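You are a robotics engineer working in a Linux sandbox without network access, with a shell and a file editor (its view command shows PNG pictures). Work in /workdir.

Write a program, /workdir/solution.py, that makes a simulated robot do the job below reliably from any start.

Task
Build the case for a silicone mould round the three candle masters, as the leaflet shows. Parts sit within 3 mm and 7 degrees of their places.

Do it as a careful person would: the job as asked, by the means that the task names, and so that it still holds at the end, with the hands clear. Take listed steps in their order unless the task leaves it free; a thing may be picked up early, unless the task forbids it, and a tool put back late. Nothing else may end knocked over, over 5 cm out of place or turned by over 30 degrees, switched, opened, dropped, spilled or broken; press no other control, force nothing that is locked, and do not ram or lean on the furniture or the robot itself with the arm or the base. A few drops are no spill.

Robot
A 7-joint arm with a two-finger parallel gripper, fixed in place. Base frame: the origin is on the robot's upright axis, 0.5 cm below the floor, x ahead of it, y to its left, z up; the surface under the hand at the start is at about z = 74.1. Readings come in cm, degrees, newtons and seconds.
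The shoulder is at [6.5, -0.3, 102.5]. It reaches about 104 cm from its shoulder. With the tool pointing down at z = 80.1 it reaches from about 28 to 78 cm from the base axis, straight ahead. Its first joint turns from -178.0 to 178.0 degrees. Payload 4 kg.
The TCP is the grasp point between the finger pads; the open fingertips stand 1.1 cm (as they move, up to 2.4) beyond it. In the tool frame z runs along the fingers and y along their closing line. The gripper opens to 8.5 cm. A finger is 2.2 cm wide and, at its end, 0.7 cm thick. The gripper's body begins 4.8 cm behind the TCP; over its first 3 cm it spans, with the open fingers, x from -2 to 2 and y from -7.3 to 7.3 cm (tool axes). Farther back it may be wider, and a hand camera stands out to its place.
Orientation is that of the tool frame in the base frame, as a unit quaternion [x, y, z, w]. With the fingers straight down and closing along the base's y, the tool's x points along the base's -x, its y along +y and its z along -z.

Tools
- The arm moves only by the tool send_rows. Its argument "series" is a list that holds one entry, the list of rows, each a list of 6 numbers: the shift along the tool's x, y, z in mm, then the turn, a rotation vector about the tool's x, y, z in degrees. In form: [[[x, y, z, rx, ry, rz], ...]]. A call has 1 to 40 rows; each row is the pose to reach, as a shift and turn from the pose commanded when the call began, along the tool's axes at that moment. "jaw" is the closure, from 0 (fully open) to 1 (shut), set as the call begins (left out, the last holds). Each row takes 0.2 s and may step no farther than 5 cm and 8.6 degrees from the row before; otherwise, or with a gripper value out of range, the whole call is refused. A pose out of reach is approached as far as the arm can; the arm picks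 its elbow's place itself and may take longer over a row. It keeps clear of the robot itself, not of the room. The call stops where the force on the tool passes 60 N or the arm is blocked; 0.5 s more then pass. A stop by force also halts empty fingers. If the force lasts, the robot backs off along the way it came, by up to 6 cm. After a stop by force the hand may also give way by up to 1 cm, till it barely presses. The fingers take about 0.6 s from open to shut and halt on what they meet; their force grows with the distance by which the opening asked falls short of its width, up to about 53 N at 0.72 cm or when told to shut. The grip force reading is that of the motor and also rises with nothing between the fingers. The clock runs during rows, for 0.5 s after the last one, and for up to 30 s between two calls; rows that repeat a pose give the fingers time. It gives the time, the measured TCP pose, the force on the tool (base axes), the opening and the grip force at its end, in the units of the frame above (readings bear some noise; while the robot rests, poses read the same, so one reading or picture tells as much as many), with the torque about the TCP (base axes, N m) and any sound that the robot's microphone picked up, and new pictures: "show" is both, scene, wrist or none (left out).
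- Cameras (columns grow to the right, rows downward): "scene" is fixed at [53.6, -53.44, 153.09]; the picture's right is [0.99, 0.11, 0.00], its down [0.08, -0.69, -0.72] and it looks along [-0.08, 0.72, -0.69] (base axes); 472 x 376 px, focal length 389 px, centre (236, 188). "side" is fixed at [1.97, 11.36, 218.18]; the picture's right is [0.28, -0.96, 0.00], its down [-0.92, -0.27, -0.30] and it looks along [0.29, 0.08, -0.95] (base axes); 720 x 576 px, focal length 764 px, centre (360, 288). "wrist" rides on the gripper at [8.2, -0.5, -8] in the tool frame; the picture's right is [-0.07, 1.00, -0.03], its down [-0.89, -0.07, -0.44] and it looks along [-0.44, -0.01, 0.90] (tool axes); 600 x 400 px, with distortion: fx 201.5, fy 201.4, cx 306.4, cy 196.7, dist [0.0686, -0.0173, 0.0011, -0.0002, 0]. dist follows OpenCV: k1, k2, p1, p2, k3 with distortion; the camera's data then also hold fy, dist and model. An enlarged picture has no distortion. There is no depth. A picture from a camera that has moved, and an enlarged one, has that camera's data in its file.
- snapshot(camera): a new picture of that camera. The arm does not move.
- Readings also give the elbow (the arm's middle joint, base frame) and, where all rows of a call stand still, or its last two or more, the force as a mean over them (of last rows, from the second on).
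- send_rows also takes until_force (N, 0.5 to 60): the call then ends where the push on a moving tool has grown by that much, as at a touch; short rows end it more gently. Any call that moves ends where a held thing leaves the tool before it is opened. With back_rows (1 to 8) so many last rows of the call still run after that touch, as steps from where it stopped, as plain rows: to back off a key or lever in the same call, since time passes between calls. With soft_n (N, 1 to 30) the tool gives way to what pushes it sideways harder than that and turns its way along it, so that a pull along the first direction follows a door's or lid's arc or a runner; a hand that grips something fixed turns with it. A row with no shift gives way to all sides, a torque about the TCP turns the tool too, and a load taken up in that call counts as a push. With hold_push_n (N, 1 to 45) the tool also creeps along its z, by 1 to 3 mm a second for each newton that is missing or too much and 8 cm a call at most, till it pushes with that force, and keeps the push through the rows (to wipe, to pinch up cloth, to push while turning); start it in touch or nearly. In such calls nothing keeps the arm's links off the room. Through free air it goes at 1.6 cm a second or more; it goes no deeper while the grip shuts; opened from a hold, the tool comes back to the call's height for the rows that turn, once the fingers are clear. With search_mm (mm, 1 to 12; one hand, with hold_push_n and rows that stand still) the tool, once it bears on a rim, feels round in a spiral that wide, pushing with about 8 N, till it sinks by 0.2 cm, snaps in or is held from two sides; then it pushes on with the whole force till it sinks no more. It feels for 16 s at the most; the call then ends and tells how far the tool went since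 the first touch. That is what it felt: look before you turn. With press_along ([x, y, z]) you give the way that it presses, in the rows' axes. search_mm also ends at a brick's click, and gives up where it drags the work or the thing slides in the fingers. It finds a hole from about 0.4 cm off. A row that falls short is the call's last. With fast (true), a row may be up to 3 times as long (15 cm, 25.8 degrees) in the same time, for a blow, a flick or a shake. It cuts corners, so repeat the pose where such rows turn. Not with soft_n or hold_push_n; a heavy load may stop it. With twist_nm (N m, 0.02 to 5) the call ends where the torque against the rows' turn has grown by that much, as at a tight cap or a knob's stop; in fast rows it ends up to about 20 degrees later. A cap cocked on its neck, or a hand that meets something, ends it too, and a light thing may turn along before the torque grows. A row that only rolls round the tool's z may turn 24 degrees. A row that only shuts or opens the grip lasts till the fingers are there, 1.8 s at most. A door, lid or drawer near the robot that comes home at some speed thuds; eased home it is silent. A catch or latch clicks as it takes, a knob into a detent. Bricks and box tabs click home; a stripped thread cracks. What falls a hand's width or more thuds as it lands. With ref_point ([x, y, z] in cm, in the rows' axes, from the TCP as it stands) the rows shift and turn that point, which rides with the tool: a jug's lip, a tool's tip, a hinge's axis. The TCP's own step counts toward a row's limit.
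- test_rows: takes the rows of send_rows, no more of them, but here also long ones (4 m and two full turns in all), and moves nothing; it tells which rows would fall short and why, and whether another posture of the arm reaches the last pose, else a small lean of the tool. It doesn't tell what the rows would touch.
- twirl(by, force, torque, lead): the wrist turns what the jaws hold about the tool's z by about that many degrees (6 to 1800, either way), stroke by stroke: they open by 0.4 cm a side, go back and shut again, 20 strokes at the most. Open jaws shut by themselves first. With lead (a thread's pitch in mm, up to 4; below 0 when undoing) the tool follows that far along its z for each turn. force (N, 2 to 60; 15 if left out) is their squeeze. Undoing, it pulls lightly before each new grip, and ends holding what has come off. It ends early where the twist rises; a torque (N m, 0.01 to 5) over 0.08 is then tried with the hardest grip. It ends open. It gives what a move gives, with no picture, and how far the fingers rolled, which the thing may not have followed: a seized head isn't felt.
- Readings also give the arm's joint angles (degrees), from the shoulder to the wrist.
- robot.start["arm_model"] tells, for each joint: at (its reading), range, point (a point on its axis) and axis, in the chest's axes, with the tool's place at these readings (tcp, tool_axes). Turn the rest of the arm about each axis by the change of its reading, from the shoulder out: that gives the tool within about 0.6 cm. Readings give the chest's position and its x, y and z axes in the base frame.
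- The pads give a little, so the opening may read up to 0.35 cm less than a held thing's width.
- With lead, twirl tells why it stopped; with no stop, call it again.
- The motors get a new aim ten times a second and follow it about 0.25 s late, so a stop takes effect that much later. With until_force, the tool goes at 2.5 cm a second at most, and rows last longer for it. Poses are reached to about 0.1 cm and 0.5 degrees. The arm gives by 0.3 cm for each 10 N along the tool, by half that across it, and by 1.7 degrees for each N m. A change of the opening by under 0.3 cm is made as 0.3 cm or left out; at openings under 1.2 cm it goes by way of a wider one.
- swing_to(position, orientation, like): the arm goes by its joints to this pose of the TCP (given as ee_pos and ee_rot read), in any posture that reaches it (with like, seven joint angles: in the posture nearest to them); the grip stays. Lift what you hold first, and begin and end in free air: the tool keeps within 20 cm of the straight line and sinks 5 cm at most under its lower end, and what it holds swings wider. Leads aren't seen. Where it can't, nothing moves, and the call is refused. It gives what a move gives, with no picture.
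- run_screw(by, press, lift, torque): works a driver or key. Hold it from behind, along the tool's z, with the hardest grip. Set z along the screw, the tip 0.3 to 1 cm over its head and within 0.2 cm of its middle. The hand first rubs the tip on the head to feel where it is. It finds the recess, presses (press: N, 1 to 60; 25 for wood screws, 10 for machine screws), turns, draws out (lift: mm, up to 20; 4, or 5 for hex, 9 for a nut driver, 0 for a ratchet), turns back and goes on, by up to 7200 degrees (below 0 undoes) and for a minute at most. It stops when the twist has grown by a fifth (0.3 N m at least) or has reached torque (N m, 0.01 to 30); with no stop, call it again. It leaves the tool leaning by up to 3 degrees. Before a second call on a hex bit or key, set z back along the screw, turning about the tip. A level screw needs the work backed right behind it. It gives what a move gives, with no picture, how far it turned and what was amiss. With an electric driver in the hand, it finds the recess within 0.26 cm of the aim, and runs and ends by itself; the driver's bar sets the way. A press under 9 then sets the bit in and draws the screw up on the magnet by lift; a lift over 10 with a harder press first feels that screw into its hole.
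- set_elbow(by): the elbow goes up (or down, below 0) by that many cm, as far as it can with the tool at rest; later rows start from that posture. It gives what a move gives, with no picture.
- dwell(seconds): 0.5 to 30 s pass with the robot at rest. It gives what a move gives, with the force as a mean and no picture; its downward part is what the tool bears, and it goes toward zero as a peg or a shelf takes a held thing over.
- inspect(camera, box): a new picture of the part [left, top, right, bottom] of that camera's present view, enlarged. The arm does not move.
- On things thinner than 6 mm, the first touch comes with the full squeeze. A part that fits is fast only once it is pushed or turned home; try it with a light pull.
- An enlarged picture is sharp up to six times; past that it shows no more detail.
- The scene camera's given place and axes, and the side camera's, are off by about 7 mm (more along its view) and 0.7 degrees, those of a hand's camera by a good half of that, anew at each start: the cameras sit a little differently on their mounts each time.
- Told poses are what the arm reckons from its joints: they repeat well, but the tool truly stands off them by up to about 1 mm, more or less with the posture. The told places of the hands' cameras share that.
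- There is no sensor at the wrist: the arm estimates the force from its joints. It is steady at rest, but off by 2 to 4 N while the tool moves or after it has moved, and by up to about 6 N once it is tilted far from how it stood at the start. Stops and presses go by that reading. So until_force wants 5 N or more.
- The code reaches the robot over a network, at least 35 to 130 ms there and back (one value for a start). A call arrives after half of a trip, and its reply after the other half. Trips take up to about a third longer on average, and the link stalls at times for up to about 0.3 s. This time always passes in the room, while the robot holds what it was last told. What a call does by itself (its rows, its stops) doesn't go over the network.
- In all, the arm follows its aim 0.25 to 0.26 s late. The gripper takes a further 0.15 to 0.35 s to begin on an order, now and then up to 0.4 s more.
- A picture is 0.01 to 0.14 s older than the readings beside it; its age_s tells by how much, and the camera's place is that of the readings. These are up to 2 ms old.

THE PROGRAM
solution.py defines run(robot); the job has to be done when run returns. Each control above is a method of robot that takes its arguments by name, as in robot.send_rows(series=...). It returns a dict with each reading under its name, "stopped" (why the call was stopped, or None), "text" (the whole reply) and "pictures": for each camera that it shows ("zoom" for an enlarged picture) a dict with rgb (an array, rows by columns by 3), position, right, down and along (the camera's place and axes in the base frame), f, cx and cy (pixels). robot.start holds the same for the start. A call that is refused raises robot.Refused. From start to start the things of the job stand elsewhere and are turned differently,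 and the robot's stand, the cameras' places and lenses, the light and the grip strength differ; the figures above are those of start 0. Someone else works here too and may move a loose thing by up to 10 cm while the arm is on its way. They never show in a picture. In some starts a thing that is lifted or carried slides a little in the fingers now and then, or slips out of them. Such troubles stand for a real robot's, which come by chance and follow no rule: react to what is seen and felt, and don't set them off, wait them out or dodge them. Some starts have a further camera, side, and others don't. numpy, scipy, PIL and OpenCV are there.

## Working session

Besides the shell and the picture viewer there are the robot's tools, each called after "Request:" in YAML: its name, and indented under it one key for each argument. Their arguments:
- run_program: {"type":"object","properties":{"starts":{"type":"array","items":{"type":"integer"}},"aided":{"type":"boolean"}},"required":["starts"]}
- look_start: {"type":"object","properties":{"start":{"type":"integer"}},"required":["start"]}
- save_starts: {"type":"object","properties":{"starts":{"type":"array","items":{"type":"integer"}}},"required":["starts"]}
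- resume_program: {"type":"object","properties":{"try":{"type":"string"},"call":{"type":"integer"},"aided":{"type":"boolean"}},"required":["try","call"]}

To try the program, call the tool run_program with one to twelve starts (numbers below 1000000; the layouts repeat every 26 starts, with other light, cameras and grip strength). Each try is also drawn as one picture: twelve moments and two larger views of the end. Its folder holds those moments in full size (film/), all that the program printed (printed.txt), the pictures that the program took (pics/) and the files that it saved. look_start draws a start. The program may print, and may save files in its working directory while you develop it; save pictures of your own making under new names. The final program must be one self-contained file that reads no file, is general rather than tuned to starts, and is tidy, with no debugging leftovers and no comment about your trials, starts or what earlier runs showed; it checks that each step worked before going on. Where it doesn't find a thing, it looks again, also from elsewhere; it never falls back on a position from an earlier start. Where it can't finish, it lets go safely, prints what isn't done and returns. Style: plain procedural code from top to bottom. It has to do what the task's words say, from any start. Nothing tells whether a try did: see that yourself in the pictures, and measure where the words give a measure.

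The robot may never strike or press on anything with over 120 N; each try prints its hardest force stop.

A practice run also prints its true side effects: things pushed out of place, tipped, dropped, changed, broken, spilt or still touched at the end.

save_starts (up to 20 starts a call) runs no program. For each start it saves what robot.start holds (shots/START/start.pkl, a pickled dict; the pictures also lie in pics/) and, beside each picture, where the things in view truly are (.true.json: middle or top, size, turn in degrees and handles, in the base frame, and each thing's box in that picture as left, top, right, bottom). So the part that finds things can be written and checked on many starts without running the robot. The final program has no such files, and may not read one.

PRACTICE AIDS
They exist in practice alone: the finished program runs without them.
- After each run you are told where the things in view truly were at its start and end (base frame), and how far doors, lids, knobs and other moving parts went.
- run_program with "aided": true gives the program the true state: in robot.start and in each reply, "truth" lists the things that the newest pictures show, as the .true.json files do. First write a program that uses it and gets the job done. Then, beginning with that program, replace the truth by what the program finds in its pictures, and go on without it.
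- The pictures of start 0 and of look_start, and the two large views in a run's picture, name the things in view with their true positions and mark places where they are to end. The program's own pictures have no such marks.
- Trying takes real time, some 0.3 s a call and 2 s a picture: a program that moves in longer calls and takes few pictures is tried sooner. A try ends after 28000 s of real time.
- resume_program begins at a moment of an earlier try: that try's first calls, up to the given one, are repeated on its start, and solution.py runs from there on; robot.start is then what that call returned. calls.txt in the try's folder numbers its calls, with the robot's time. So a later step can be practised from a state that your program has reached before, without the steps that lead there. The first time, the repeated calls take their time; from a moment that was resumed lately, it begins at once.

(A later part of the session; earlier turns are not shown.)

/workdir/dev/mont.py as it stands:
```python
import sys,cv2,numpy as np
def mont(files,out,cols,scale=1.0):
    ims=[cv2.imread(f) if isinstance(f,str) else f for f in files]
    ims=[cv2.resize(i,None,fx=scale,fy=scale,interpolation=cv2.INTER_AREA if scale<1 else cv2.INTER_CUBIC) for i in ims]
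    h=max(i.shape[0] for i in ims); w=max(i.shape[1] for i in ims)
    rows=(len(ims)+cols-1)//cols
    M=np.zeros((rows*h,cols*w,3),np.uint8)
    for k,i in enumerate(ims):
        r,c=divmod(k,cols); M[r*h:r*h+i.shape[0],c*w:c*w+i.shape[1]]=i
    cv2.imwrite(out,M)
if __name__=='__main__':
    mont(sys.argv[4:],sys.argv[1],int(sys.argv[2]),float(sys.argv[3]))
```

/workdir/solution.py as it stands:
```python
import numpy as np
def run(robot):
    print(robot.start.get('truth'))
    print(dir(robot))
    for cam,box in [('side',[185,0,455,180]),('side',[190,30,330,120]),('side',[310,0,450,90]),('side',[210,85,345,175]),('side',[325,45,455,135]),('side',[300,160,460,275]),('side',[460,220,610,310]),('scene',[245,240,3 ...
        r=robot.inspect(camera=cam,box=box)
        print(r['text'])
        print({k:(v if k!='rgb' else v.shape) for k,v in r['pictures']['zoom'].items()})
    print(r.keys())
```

View /workdir/pics/m2.png

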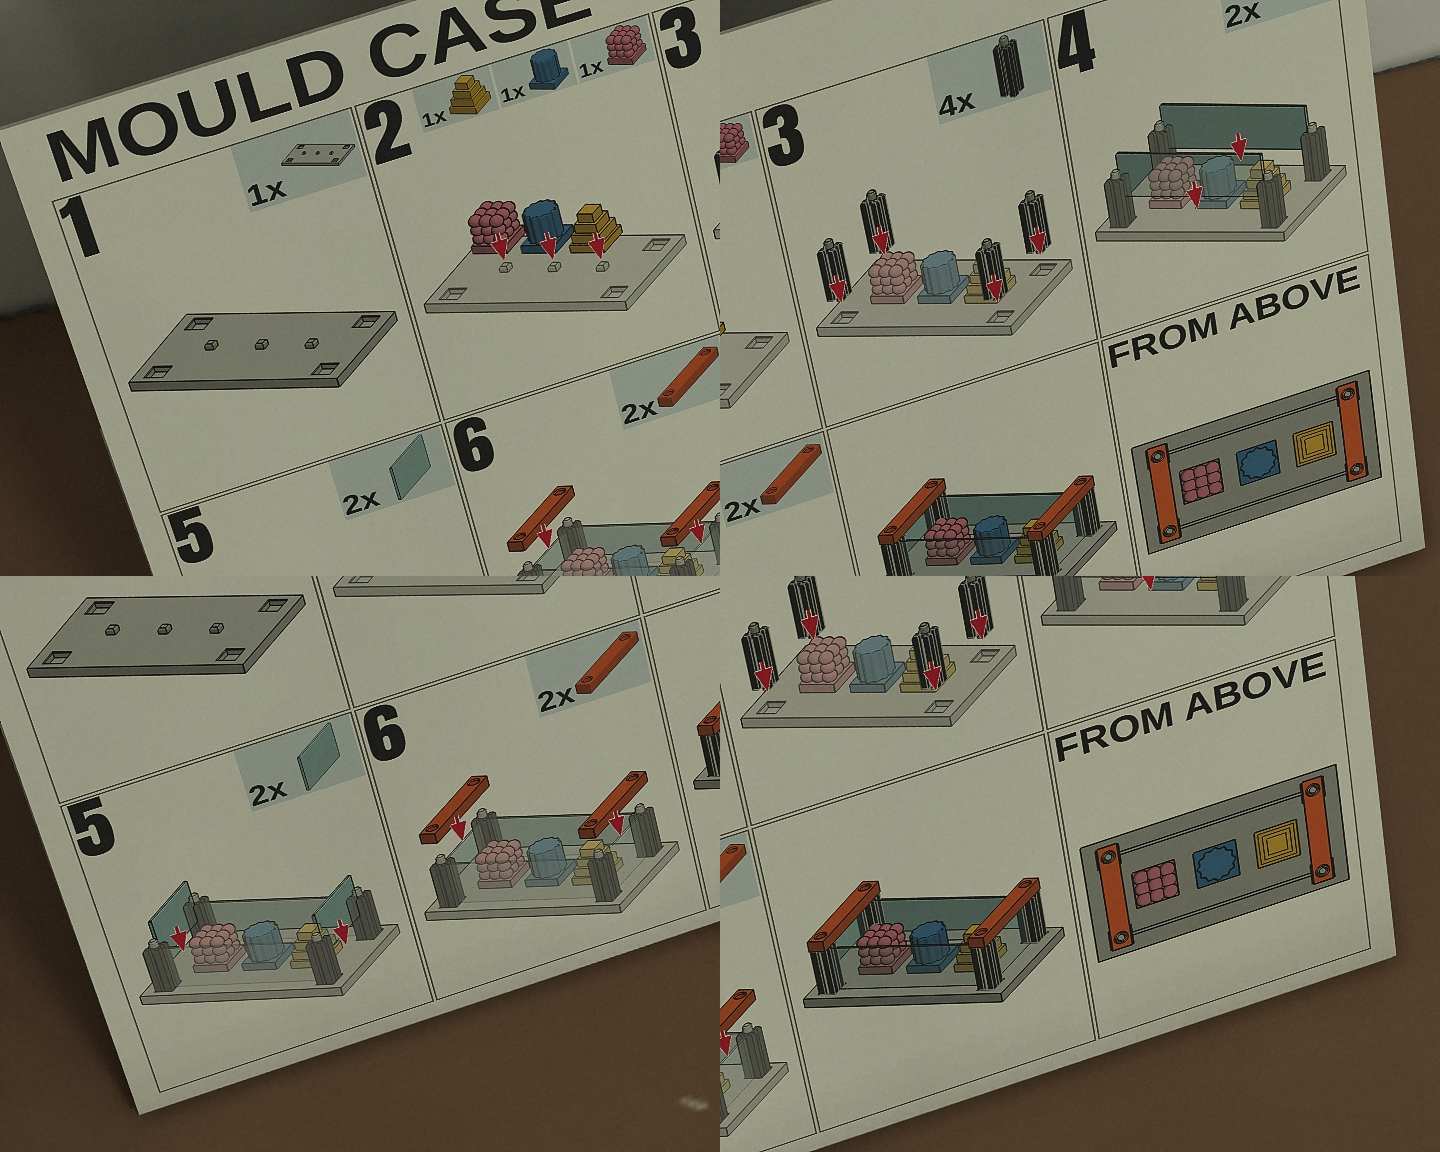

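View /workdir/pics/m3.png

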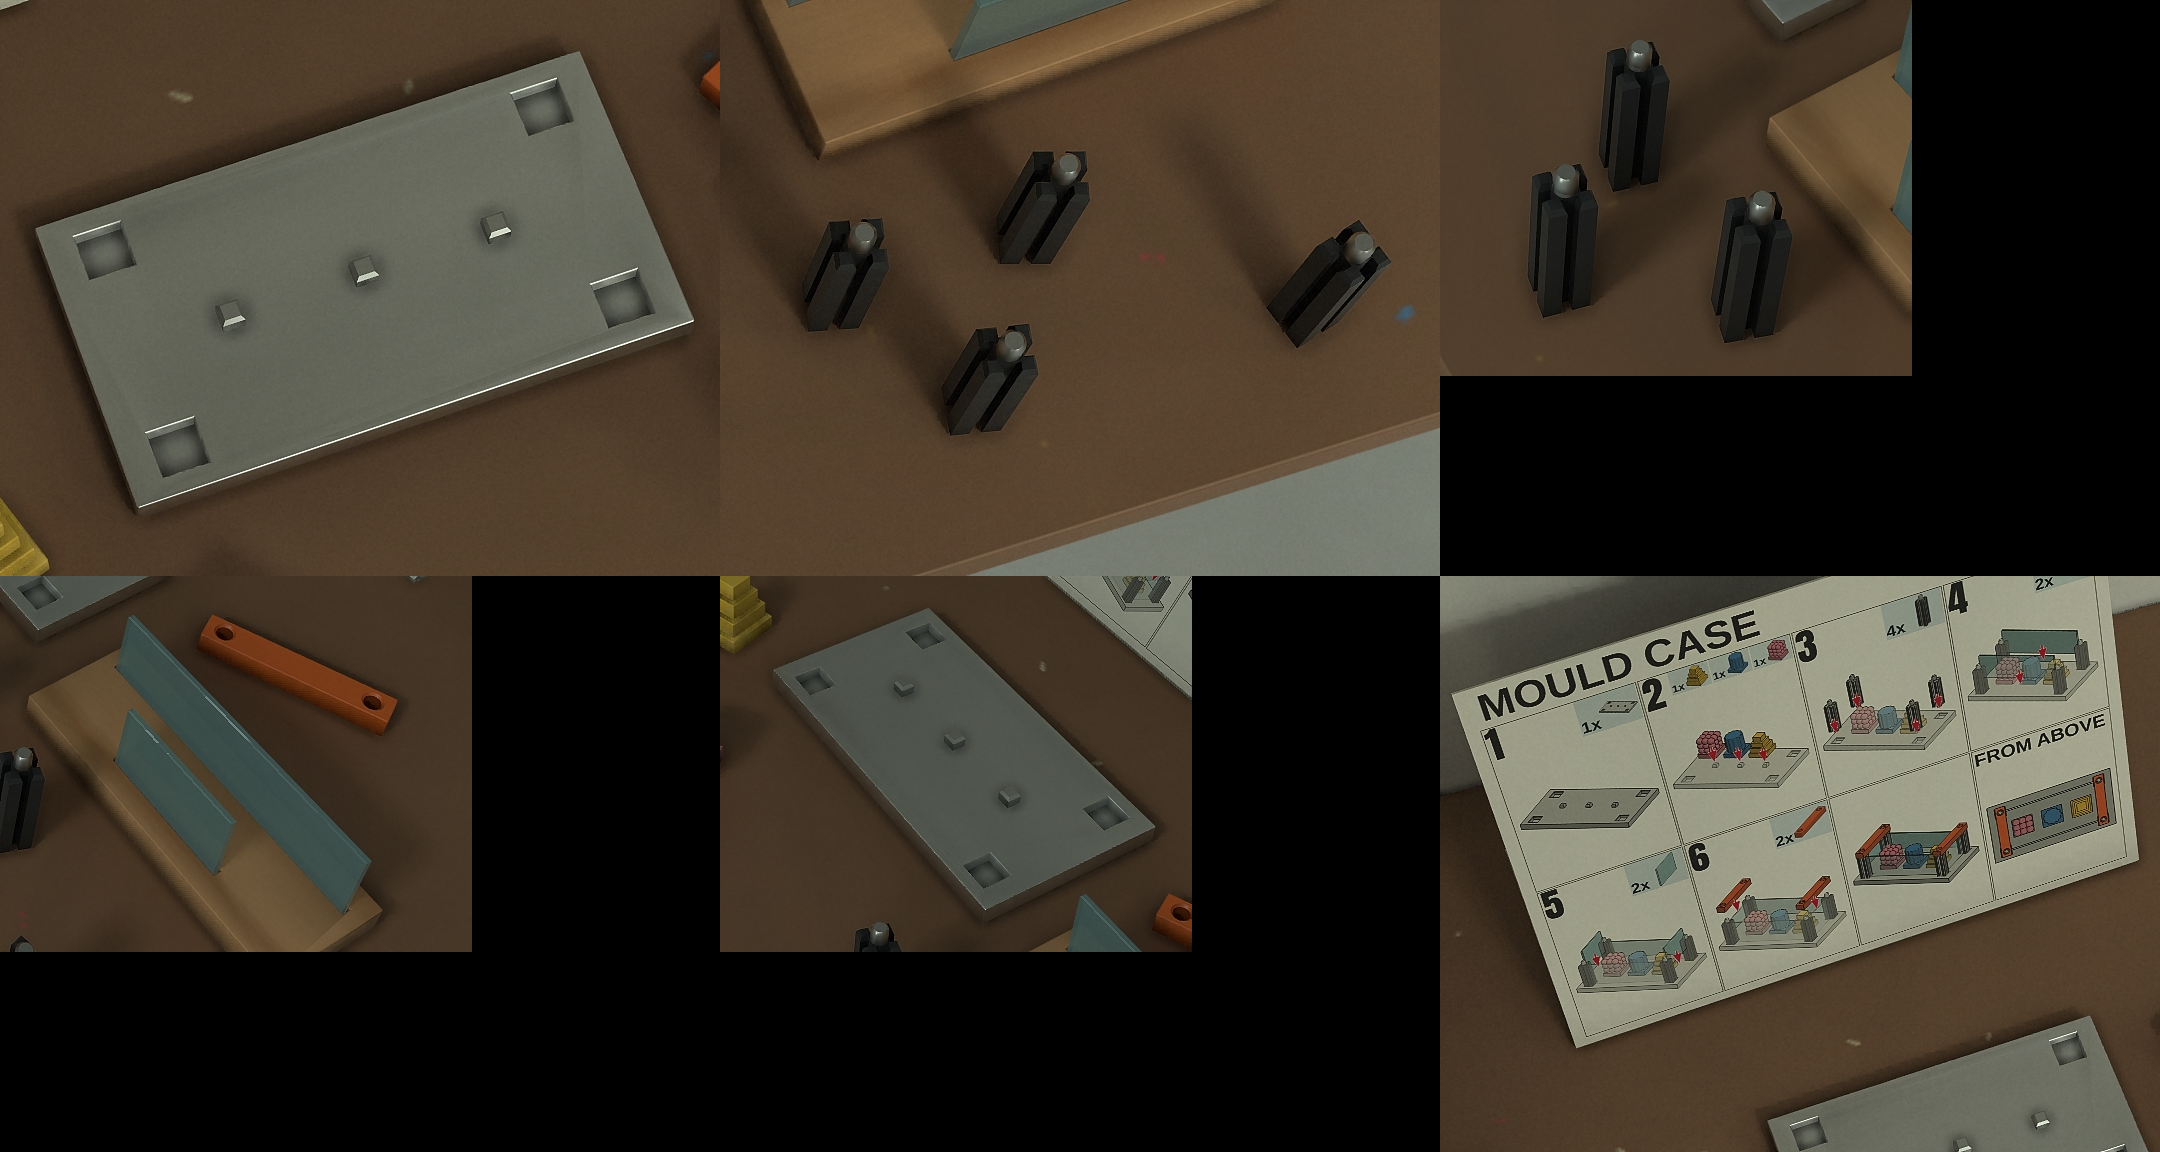

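```bash
cd /workdir
python3 dev/mont.py pics/m1.png 3 0.9 shots/{1,3,7,9,22,23}/pics/000_side.png
python3 - <<'E'
import json,glob,numpy as np
names=set()
for s in list(range(26)):
    T={}
    for f in glob.glob(f'shots/{s}/pics/*.true.json'):
        for t in json.load(open(f))['things']:
            T[(t['name'],tuple(t['centre']))]=t; names.add(t['name'])
    L=sorted(T.values(),key=lambda t:-np.hypot(*t['centre'][:2]))
    print(s,[(t['name'],t['centre'],round(np.hypot(t['centre'][0]-6,t['centre'][1]))) for t in L[:2]], round(min(np.hypot(t['centre'][0]-6,t['centre'][1]) for t in L)))
print(names)
E
```

```text
0 [('tie bar', [80.3, 8.3, 74.9], 75), ('long wall panel', [74.5, -1.2, 78.0], 69)] 42
1 [('tie bar', [39.4, 64.2, 79.1], 72), ('long wall panel', [68.9, 20.7, 82.2], 66)] 43
2 [('long wall panel', [78.1, 21.0, 76.9], 75), ('long wall panel', [45.3, 63.9, 76.9], 75)] 42
3 [('long wall panel', [47.6, 62.2, 75.7], 75), ('tie bar', [76.9, -10.5, 72.9], 72)] 47
4 [('bubble candle master', [41.2, 75.9, 77.7], 84), ('corner post', [79.9, 11.8, 79.3], 75)] 46
5 [('long wall panel', [78.9, 6.3, 68.4], 73), ('short wall panel', [74.9, 4.6, 68.4], 69)] 44
6 [('fluted candle master', [-0.7, 78.0, 77.1], 78), ('tie bar', [16.6, 69.0, 75.4], 70)] 43
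7 [('bubble candle master', [51.0, 75.8, 74.9], 88), ('long wall panel', [76.5, 26.7, 76.1], 75)] 47
8 [('long wall panel', [81.0, 12.9, 68.3], 76), ('short wall panel', [77.8, 10.7, 68.3], 73)] 45
9 [('fluted candle master', [60.4, 64.1, 76.6], 84), ('tie bar', [25.6, 73.4, 74.9], 76)] 45
10 [('long wall panel', [49.3, 65.2, 78.4], 78), ('panel block', [47.2, 64.2, 75.7], 76)] 37
11 [('long wall panel', [73.4, 26.1, 76.3], 72), ('short wall panel', [69.9, 22.8, 76.3], 68)] 42
12 [('long wall panel', [12.0, 79.8, 78.3], 80), ('short wall panel', [9.6, 76.7, 78.3], 77)] 47
13 [('long wall panel', [80.3, 14.2, 79.1], 76), ('short wall panel', [76.8, 12.3, 79.1], 72)] 43
14 [('bubble candle master', [31.0, 80.9, 78.2], 85), ('long wall panel', [23.4, 78.6, 79.5], 81)] 43
15 [('tie bar', [-3.7, 80.2, 75.2], 81), ('tie bar', [74.2, 19.2, 75.2], 71)] 41
16 [('corner post', [43.2, 64.2, 74.3], 74), ('long wall panel', [70.0, 22.9, 73.9], 68)] 40
17 [('stepped candle master', [-2.0, 74.2, 81.9], 75), ('tie bar', [72.8, 9.8, 80.0], 68)] 36
18 [('long wall panel', [29.5, 75.5, 70.9], 79), ('long wall panel', [70.9, 39.2, 70.9], 76)] 41
19 [('stepped candle master', [30.3, 71.3, 77.6], 75), ('fluted candle master', [56.2, 51.2, 77.7], 72)] 35
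20 [('bubble candle master', [57.3, 59.3, 67.7], 78), ('long wall panel', [39.9, 68.8, 68.7], 77)] 43
21 [('bubble candle master', [19.2, 80.3, 79.4], 81), ('tie bar', [70.3, 30.5, 77.6], 71)] 40
22 [('tie bar', [88.2, 18.4, 85.5], 84), ('long wall panel', [73.5, 8.0, 88.9], 68)] 46
23 [('tie bar', [88.3, -24.7, 75.5], 86), ('long wall panel', [66.7, 38.0, 78.4], 72)] 43
24 [('leaflet', [59.5, 58.3, 78.5], 79), ('tie bar', [30.4, 77.0, 66.8], 81)] 38
25 [('tie bar', [81.3, -36.4, 76.7], 84), ('fluted candle master', [49.7, 57.6, 78.5], 72)] 45
{'mould case plate', 'corner post', 'fluted candle master', 'leaflet', 'stepped candle master', 'panel block', 'bubble candle master', 'short wall panel', 'tie bar', 'long wall panel'}
```

View /workdir/pics/m1.png

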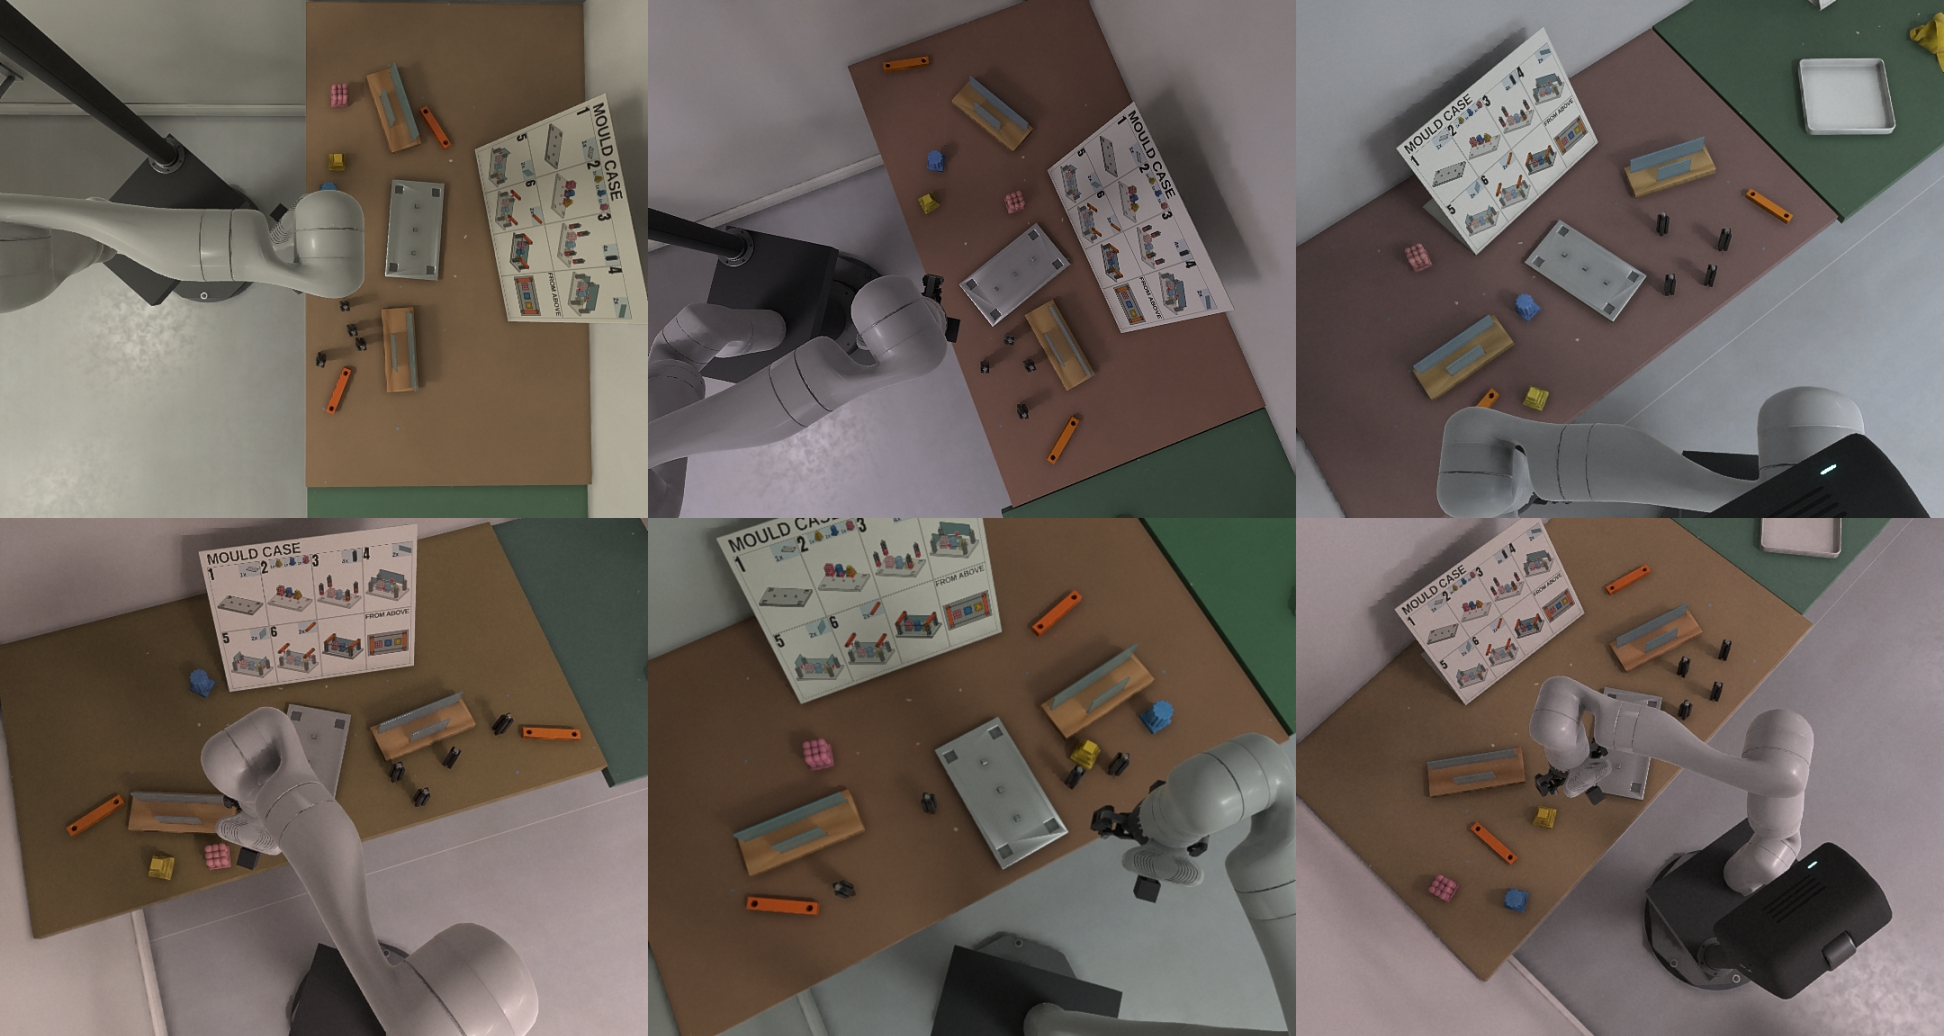

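```bash
cd /workdir; cat > dev/base.py <<'E'
import numpy as np, pickle, time
from scipy.spatial.transform import Rotation as Rot
S={}
def pose_of(r):
    T=np.eye(4); T[:3,:3]=Rot.from_quat(r['ee_rot']).as_matrix(); T[:3,3]=r['ee_pos']; return T
def tool(p,az,tilt=0):
    a=np.radians(az)
    x=np.array([np.cos(a),np.sin(a),0]); z=np.array([0,0,-1.]); y=np.cross(z,x)
    T=np.eye(4); T[:3,:3]=np.c_[x,y,z]@Rot.from_euler('y',tilt,degrees=True).as_matrix(); T[:3,3]=p; return T
def note(r):
    S['r']=r; S['T']=pose_of(r); return r
def rows_to(poses,step=4.0,ang=8.0):
    T0=S['T']; rows=[]; A=T0
    for B in poses:
        rv=Rot.from_matrix(A[:3,:3].T@B[:3,:3]).as_rotvec()
        n=max(1,int(np.ceil(max(np.linalg.norm(B[:3,3]-A[:3,3])/step,np.degrees(np.linalg.norm(rv))/ang))))
        for k in range(1,n+1):
            R=A[:3,:3]@Rot.from_rotvec(rv*k/n).as_matrix(); p=A[:3,3]+(B[:3,3]-A[:3,3])*k/n
            rows.append([*(10*T0[:3,:3].T@(p-T0[:3,3])),*Rot.from_matrix(T0[:3,:3].T@R).as_rotvec(degrees=True)])
        A=B
    return [[float(v) for v in r] for r in rows]
def go(*poses,step=4.0,ang=8.0,hold=0,**kw):
    rows=rows_to(poses,step,ang); rows+= [rows[-1]]*hold
    r=note(S['robot'].send_rows(series=[rows],**kw))
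    E=np.linalg.inv(poses[-1])@S['T']
    print('go t=%.1f'%r['time_s'],r['ee_pos'],'err',np.round(S['T'][:3,3]-poses[-1][:3,3],2),np.round(Rot.from_matrix(E[:3,:3]).as_rotvec(degrees=True),2),'F',r['force'],r['torque'],'gap',r['finger_gap'],r['gripper_force'],r['joint angles'],r['stopped'])
    return r
def proj(c,P):
    d=np.asarray(P)-c['position']; z=d@c['along']
    return np.array([c['cx']+c['f']*(d@c['right'])/z,c['cy']+c['f']*(d@c['down'])/z]),z
def init(robot):
    S['robot']=robot; note(robot.start); c=robot.start['pictures']['wrist']
    C=np.eye(4); C[:3,:3]=np.c_[c['right'],c['down'],c['along']]; C[:3,3]=c['position']
    S['X']=np.linalg.inv(S['T'])@C; S['c']=c; S['pics']=[]
def wcam():
    C=S['T']@S['X']; c=dict(S['c']); c.update(right=C[:3,0],down=C[:3,1],along=C[:3,2],position=C[:3,3]); return c
def zoom(P,half,tag,cam='wrist'):
    c=wcam() if cam=='wrist' else S['robot'].start['pictures'][cam]
    H,W=c['rgb'].shape[:2]
    u,z=proj(c,P); h=min(max(c['f']*half/z,H/12),H/2); w=h*W/H
    u=np.clip(u,[w,h],[W-w,H-h])
    r=S['robot'].inspect(camera=cam,box=[int(round(v)) for v in (u[0]-w,u[1]-h,u[0]+w,u[1]+h)])
    p=dict(r['pictures']['zoom']); p.update(T=S['T'],tag=tag,cam=cam,truth=r.get('truth'),q=S['r']['joint angles'],gap=S['r']['finger_gap']); S['pics'].append(p); return p
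def view_pose(P,az,dist,tilt=0,down=-0.15):
    T=tool([0,0,0],az,tilt); C=T@S['X']
    d=C[:3,2]+down*C[:3,1]; d/=np.linalg.norm(d)
    T[:3,3]=np.asarray(P)-d*dist-C[:3,3]; return T
def dump():
    pickle.dump(dict(pics=S['pics'],X=S['X']),open('views.pkl','wb'))
E
cat dev/base.py - > solution.py <<'E'
def run(robot):
    init(robot); t0=time.time()
    tr=robot.start['truth']
    g=lambda n:[t for t in tr if t['name']==n]
    P=np.array(g('mould case plate')[0]['centre'])
    for az,tilt,dist in [(150,0,28),(120,0,28),(75,0,28),(30,0,28),(30,25,28),(-15,0,28),(-60,0,28),(-100,0,28),(-60,20,24),(60,20,24),(120,20,24)]:
        T=view_pose(P,az,dist,tilt)
        go(T); go(T)
        zoom(P,14,'plate')
    print(S['r']['text'])
    for n in ['bubble candle master','stepped candle master','fluted candle master','tie bar','corner post']:
        t=g(n)[0]; P=np.array(t['centre']); a0=np.degrees(np.arctan2(P[1],P[0]-6))
        for az,tilt,dist in [(a0+90,0,23),(a0+10,18,23),(a0-70,-25,28)]:
            T=view_pose(P,az,dist,tilt)
            go(T,hold=2)
            zoom(P,7 if n=='tie bar' else 4.5,n)
    T=view_pose(g('mould case plate')[0]['centre'],30,22)
    for jaw in (0,0.5,0.8,1.0):
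        go(T,jaw=jaw,hold=6)
        zoom(S['T'][:3,3],5,'fingers')
        zoom(S['T'][:3,3]+[0,0,7],14,'hand','scene')
    dump(); print(time.time()-t0)
E
```

```text
(no output)
```

Request:
run_program:
  starts: [0]
  aided: true

```text
start 0: the program ran to its end; ended at 96 s after 75 calls; force stops 0; side effects: none; picture: runs/004_start0/film.png
truly, at the start (base frame, cm): mould case plate middle [61.6, 24.3, 75.3], turned -54.0 degrees; corner post middle [56.6, 1.8, 78.5], turned -69.0 degrees; corner post middle [53.9, -4.7, 78.5], turned -68.0 degrees; corner post middle [61.7, -5.2, 78.5], turned -74.0 degrees; corner post middle [61.7, -17.0, 78.5], turned -42.0 degrees; bubble candle master middle [42.5, 21.5, 76.7], turned 72.0 degrees; fluted candle master middle [14.5, 56.3, 76.8], turned -39.0 degrees; stepped candle master middle [44.5, 37.0, 76.7], turned -37.0 degrees; long wall panel middle [43.4, 59.7, 78.0], turned 111.0 degrees; short wall panel middle [39.1, 58.0, 78.0], turned 111.0 degrees; tie bar middle [27.7, 37.9, 74.9], turned -113.0 degrees; long wall panel middle [74.5, -1.2, 78.0], turned 126.0 degrees; short wall panel middle [70.8, -3.9, 78.0], turned 126.0 degrees; tie bar middle [80.3, 8.3, 74.9], turned 62.0 degrees; panel block middle [41.3, 58.9, 75.1], turned -69.0 degrees
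truly, at the end (base frame, cm): mould case plate middle [61.6, 24.3, 75.3], turned -54.0 degrees; corner post middle [56.6, 1.8, 78.5], turned -69.0 degrees; corner post middle [53.9, -4.7, 78.5], turned -68.0 degrees; corner post middle [61.7, -5.2, 78.5], turned -74.0 degrees; corner post middle [61.7, -17.0, 78.5], turned -42.0 degrees; bubble candle master middle [42.5, 21.5, 76.7], turned 72.0 degrees; fluted candle master middle [14.5, 56.3, 76.8], turned -39.0 degrees; stepped candle master middle [44.5, 37.0, 76.7], turned -37.0 degrees; long wall panel middle [43.4, 59.7, 78.0], turned 111.0 degrees; short wall panel middle [39.1, 58.0, 78.0], turned 111.0 degrees; tie bar middle [27.7, 37.9, 74.9], turned -113.0 degrees; long wall panel middle [74.5, -1.2, 78.0], turned 126.0 degrees; short wall panel middle [70.8, -3.9, 78.0], turned 126.0 degrees; tie bar middle [80.3, 8.3, 74.9], turned 62.0 degrees; leaflet middle [83.4, 42.1, 87.1], turned -53.0 degrees; panel block middle [72.6, -2.6, 75.1], turned -54.0 degrees
 t=53.1 [51.85, 33.01, 93.41] err [ 0.02  0.02 -0.02] [-0.18 -0.22 -0.05] F [0.0, -0.9, -0.2] [0.16, 0.2, -0.02] gap 8.53 0.0 [39.3, 54.8, 38.2, 51.8, -45.4, 102.0, -36.3] None
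go t=57.2 [23.75, 51.27, 91.23] err [ 8.16 -5.26  0.5 ] [ -7.93  -1.28 -35.9 ] F [1.1, -0.4, 0.8] [0.11, 0.14, -0.05] gap 8.53 0.1 [109.4, 57.7, 84.8, 88.6, -64.8, 83.2, -175.4] None
go t=58.0 [23.83, 51.31, 91.26] err [8.81 0.29 1.53] [   9.94   -6.72 -115.08] F [1.0, -0.7, 0.0] [0.11, 0.17, 0.01] gap 8.53 0.1 [109.5, 58.6, 86.1, 88.5, -65.8, 84.3, -175.4] None
go t=63.3 [22.71, 57.51, 93.53] err [-0.04 -0.08 -0.  ] [ 0.29 -0.05 -0.06] F [-1.0, 0.5, 0.2] [0.09, -0.2, 0.02] gap 8.53 0.2 [76.9, 61.5, 47.9, 39.5, -56.6, 109.2, -39.9] None
go t=68.0 [28.85, 37.77, 88.98] err [0.05 0.05 0.15] [ 0.24 -0.42 -0.25] F [1.2, -0.5, 0.2] [0.11, 0.17, -0.07] gap 8.53 0.1 [82.6, 30.6, 34.7, 101.7, -20.4, 54.3, 111.0] None
go t=71.2 [26.24, 32.77, 87.8] err [-0.04 -0.01 -0.03] [0.21 0.05 0.28] F [2.3, -0.7, 1.5] [-0.17, 0.47, 0.06] gap 8.53 0.0 [91.2, 19.0, 46.7, 130.8, -49.9, 27.4, 65.1] None
go t=74.7 [35.87, 36.14, 91.6] err [ 0.01  0.02 -0.03] [-0.07 -0.03 -0.03] F [-0.6, -1.2, -1.1] [0.2, -0.07, 0.01] gap 8.53 0.2 [68.2, 50.5, 59.3, 80.1, -50.4, 97.9, -15.5] None
go t=78.4 [57.14, 0.76, 92.4] err [ 0.11 -0.01 -0.03] [ 0.    0.   -0.15] F [0.0, -0.3, 0.6] [0.04, 0.14, -0.01] gap 8.53 0.0 [24.9, 37.4, 41.3, 84.9, -25.8, 67.4, 112.6] None
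go t=81.6 [51.46, 0.37, 91.42] err [-0.04  0.06 -0.01] [ 0.19 -0.04 -0.02] F [1.1, -1.5, 1.1] [0.26, 0.35, 0.05] gap 8.53 0.1 [40.4, 26.3, 59.3, 116.3, -48.0, 42.3, 59.5] None
go t=85.1 [59.32, -6.07, 95.22] err [-0.07  0.   -0.01] [ 0.11 -0.13  0.21] F [1.5, -1.2, 0.2] [0.24, 0.22, -0.01] gap 8.53 0.0 [5.2, 54.7, 57.8, 59.7, -55.3, 107.6, -27.5] None
go t=89.6 [60.6, 23.32, 88.27] err [-0.03  0.04 -0.01] [-0.5   0.1  -0.16] F [1.6, -2.0, -0.1] [0.31, 0.15, 0.03] gap 8.53 0.1 [42.9, 50.6, 42.1, 68.2, -32.5, 72.4, 27.9] None
go t=91.7 [60.7, 23.21, 88.24] err [ 0.07 -0.07 -0.04] [ 0.17 -0.19  0.34] F [1.0, -2.4, 0.0] [0.43, 0.17, -0.03] gap 4.23 0.1 [42.1, 50.9, 41.8, 67.4, -32.8, 73.2, 27.7] None
go t=93.8 [60.61, 23.29, 88.25] err [-0.02  0.01 -0.03] [ 0.25 -0.05 -0.16] F [1.4, -2.6, 0.5] [0.37, 0.18, 0.06] gap 1.77 0.0 [42.2, 50.8, 41.7, 67.6, -32.7, 73.1, 28.1] None
go t=96.0 [60.6, 23.28, 88.31] err [-0.03 -0.    0.03] [ 0.05  0.25 -0.13] F [0.9, -2.5, -0.1] [0.23, 0.17, -0.16] gap 0.0 37.6 [42.5, 50.4, 41.8, 68.3, -32.7, 72.4, 28.2] None
55.5125687122345
```

```bash
cd /workdir; ls runs/004_start0; head -42 runs/004_start0/printed.txt | cut -c1-200; cat > dev/show.py <<'E'
import sys,pickle,cv2
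sys.path.insert(0,'/workdir/dev')
from mont import mont
D=pickle.load(open(sys.argv[1],'rb'))['pics']
idx=eval(sys.argv[4])
ims=[]
for i in idx:
    im=D[i]['rgb'][:,:,::-1].copy(); cv2.putText(im,f"{i} {D[i]['tag']}",(5,15),0,0.5,(0,255,255),1); ims.append(im)
mont(ims,'/workdir/pics/m1.png',int(sys.argv[2]),float(sys.argv[3]))
E
python3 dev/show.py runs/004_start0/views.pkl 3 1 "[0,3,7,11,12,15,19,21,24,25,26,30]"
```

```text
calls.txt
film
film.png
pics
printed.txt
solution.py
views.pkl
go t=2.6 [61.37, 24.83, 93.93] err [ 0.01 -0.03 -0.06] [0.03 0.11 0.02] F [-0.4, -1.9, -0.6] [0.18, -0.03, -0.05] gap 8.53 0.0 [28.8, 45.7, 11.0, 57.5, -8.1, 77.6, 130.7] None
go t=3.4 [61.37, 24.9, 94.09] err [0.01 0.04 0.1 ] [-0.14 -0.08 -0.09] F [0.4, -1.5, -0.5] [0.2, 0.01, -0.04] gap 8.53 0.1 [28.9, 45.5, 11.0, 57.6, -8.0, 77.4, 130.7] None
go t=4.8 [61.62, 24.94, 93.93] err [-0.05  0.03 -0.06] [0.   0.   0.26] F [0.6, -1.9, 0.4] [0.15, -0.03, 0.14] gap 8.53 0.0 [31.2, 46.3, 16.7, 57.0, -12.2, 78.3, 102.8] None
go t=5.6 [61.7, 24.91, 94.05] err [0.03 0.   0.06] [-0.06 -0.1   0.1 ] F [0.3, -1.9, -0.3] [0.24, 0.12, -0.03] gap 8.53 0.0 [31.1, 46.4, 16.7, 56.6, -12.2, 78.5, 102.9] None
go t=7.5 [62.07, 24.69, 93.98] err [-0.01  0.01 -0.01] [ 0.23 -0.11 -0.46] F [0.4, -1.5, 0.4] [0.05, -0.06, -0.07] gap 8.53 0.0 [34.7, 47.7, 26.6, 56.0, -19.7, 80.2, 62.8] None
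go t=8.4 [62.08, 24.67, 93.97] err [-0.   -0.01 -0.02] [-0.09 -0.07  0.11] F [0.2, -1.7, 0.2] [0.02, 0.0, 0.05] gap 8.53 0.1 [34.8, 47.5, 26.7, 56.5, -19.7, 79.7, 62.4] None
go t=10.2 [62.15, 24.23, 93.97] err [-0.06  0.   -0.02] [0.11 0.03 0.34] F [0.4, -0.3, 0.2] [-0.05, 0.06, 0.04] gap 8.53 0.1 [38.2, 48.8, 36.4, 57.0, -27.0, 81.4, 21.7] None
go t=11.0 [62.25, 24.2, 93.96] err [ 0.04 -0.03 -0.03] [ 0.    0.   -0.38] F [0.3, -0.7, -0.4] [0.07, 0.08, 0.04] gap 8.53 0.1 [38.0, 49.0, 36.3, 56.6, -26.9, 81.5, 22.2] None
go t=12.6 [55.31, 20.24, 92.5] err [-0.02 -0.01  0.05] [-0.05  0.11  0.07] F [2.3, -1.1, 1.6] [-0.01, 0.27, 0.17] gap 8.53 0.0 [49.8, 26.9, 42.0, 108.9, -47.0, 33.6, 51.3] None
go t=13.4 [55.35, 20.25, 92.45] err [ 0.02 -0.    0.  ] [ 0.01 -0.11  0.08] F [2.5, -1.5, 1.5] [-0.01, 0.32, 0.14] gap 8.53 0.0 [49.8, 27.1, 42.0, 108.7, -46.9, 33.8, 51.1] None
go t=15.4 [61.99, 23.81, 93.92] err [ 0.01 -0.01 -0.07] [-0.33  0.16  0.17] F [0.7, -1.7, -0.5] [0.13, -0.02, 0.05] gap 8.53 0.0 [45.0, 53.0, 55.9, 58.3, -41.2, 86.1, -15.3] None
go t=16.2 [61.96, 23.83, 94.01] err [-0.02  0.01  0.02] [ 0.36  0.07 -0.3 ] F [0.4, -0.9, -0.9] [0.14, 0.06, 0.08] gap 8.53 0.0 [44.8, 52.7, 55.6, 58.7, -41.4, 85.9, -14.5] None
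go t=18.1 [61.57, 23.73, 93.97] err [ 0.04  0.04 -0.02] [-0.08  0.31  0.26] F [0.2, -0.8, 0.9] [0.16, 0.09, 0.02] gap 8.53 0.1 [47.9, 55.6, 65.1, 59.6, -48.1, 89.2, -56.7] None
go t=18.9 [61.53, 23.69, 94.05] err [ 0.   -0.    0.06] [ 0.14 -0.21 -0.25] F [0.8, -0.2, 0.3] [-0.07, 0.19, 0.05] gap 8.53 0.0 [47.7, 55.2, 64.8, 60.0, -48.3, 89.0, -55.8] None
go t=20.8 [61.16, 23.86, 93.93] err [ 0.01 -0.02 -0.06] [0.   0.   0.07] F [1.9, -0.9, 0.4] [0.09, 0.26, -0.13] gap 8.53 0.0 [49.8, 57.5, 71.2, 60.9, -53.0, 91.4, -94.1] None
go t=21.5 [61.18, 23.81, 94.08] err [ 0.03 -0.07  0.09] [-0.01 -0.16 -0.02] F [1.7, -0.6, 0.1] [0.04, 0.19, -0.07] gap 8.53 0.0 [49.7, 57.3, 71.2, 60.8, -53.0, 91.5, -94.0] None
go t=23.5 [58.33, 29.2, 89.03] err [-0.04  0.09 -0.01] [-0.4   0.04 -0.02] F [-0.3, -3.9, 0.0] [0.59, 0.0, 0.12] gap 8.53 0.1 [66.3, 63.7, 72.0, 64.6, -39.8, 79.4, -69.3] None
go t=24.3 [58.31, 29.1, 88.96] err [-0.06 -0.01 -0.08] [ 0.1   0.18 -0.13] F [0.1, -2.6, 0.8] [0.34, -0.02, 0.28] gap 8.53 0.0 [66.8, 63.5, 72.1, 65.8, -39.8, 78.3, -68.7] None
go t=28.0 [59.09, 19.07, 89.07] err [ 0.05 -0.03  0.03] [0.16 0.45 0.02] F [2.6, 0.5, 0.2] [-0.16, 0.48, 0.01] gap 8.53 0.0 [26.2, 35.5, 23.4, 93.7, -41.6, 47.6, 79.0] None
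go t=28.9 [59.0, 19.11, 88.93] err [-0.04  0.01 -0.11] [-0.03 -0.61  0.  ] F [1.4, 0.1, 0.6] [-0.05, 0.15, 0.11] gap 8.53 0.1 [27.2, 35.7, 24.1, 93.3, -40.5, 47.9, 77.6] None
go t=31.1 [64.86, 19.48, 89.2] err [ 0.03 -0.01  0.16] [-0.42  0.2  -0.12] F [1.4, -0.4, 0.8] [0.05, 0.27, 0.1] gap 8.53 0.1 [13.0, 55.1, 10.9, 50.5, -27.6, 84.1, 119.1] None
go t=31.9 [64.83, 19.47, 89.01] err [ 0.   -0.02 -0.03] [-0.19 -0.22  0.18] F [1.5, -0.9, 0.3] [0.01, 0.25, 0.06] gap 8.53 0.0 [13.2, 55.2, 11.1, 50.6, -27.3, 84.0, 118.7] None
time_s: 31.9
ee_pos: [64.83, 19.47, 89.01]
ee_rot: [0.494, 0.852, 0.087, -0.148]
force: [1.5, -0.9, 0.3]
torque: [0.01, 0.25, 0.06]
finger_gap: 8.53
gripper_force: 0.0
joint angles: [13.2, 55.2, 11.1, 50.6, -27.3, 84.0, 118.7]
elbow: [39.82, 7.4, 126.42]
joints allow a turn about the tool's z of: [310.0, -60.0]
chest position: [0.01, 0.02, 102.48]
chest axes: [[1.0, 0.0, 0.0], [0.0, 1.0, 0.0], [0.0, 0.0, 1.0]]
go t=34.2 [43.34, 20.72, 90.71] err [-0.03 -0.08  0.08] [ 0.37  0.18 -0.01] F [2.3, -2.1, 0.3] [0.3, 0.28, 0.04] gap 8.53 0.1 [41.8, 25.5, 18.4, 102.4, -9.9, 54.1, 101.3] None
go t=37.4 [38.76, 17.72, 89.62] err [ 0.03 -0.04 -0.01] [ 0.36  0.14 -0.35] F [1.2, -1.2, 0.4] [0.06, 0.1, -0.06] gap 8.53 0.1 [49.9, 12.2, 30.8, 130.9, -31.4, 24.7, 47.4] None
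go t=40.9 [48.66, 15.92, 93.43] err [-0.04  0.01 -0.  ] [0.16 0.32 0.3 ] F [0.4, -1.4, 0.5] [0.09, -0.06, -0.06] gap 8.53 0.2 [34.8, 43.4, 48.8, 81.9, -42.5, 92.9, -20.6] None
go t=46.4 [45.48, 36.56, 90.66] err [-0.02  0.04  0.03] [ 0.04  0.11 -0.09] F [0.8, -2.4, -1.3] [0.26, 0.19, 0.07] gap 8.53 0.0 [48.5, 37.7, 10.3, 79.4, -7.1, 63.5, 96.8] None
go t=49.6 [41.71, 32.4, 89.65] err [ 0.02 -0.09  0.02] [-0.02  0.06  0.05] F [1.6, -0.8, -0.7] [-0.01, 0.1, 0.11] gap 8.53 0.1 [59.0, 24.2, 26.6, 112.2, -31.2, 32.1, 42.4] None
go t=53.1 [51.85, 33.01, 93.41] err [ 0.02  0.02 -0.02] [-0.18 -0.22 -0.05] F [0.0, -0.9, -0.2] [0.16, 0.2, -0.02] gap 8.53 0.0 [39.3, 54.8, 38.2, 51.8, -45.4, 102.0, -36.3] None
go t=57.2 [23.75, 51.27, 91.23] err [ 8.16 -5.26  0.5 ] [ -7.93  -1.28 -35.9 ] F [1.1, -0.4, 0.8] [0.11, 0.14, -0.05] gap 8.53 0.1 [109.4, 57.7, 84.8, 88.6, -64.8, 83.2, -175.4] None
go t=58.0 [23.83, 51.31, 91.26] err [8.81 0.29 1.53] [   9.94   -6.72 -115.08] F [1.0, -0.7, 0.0] [0.11, 0.17, 0.01] gap 8.53 0.1 [109.5, 58.6, 86.1, 88.5, -65.8, 84.3, -175.4] None
```

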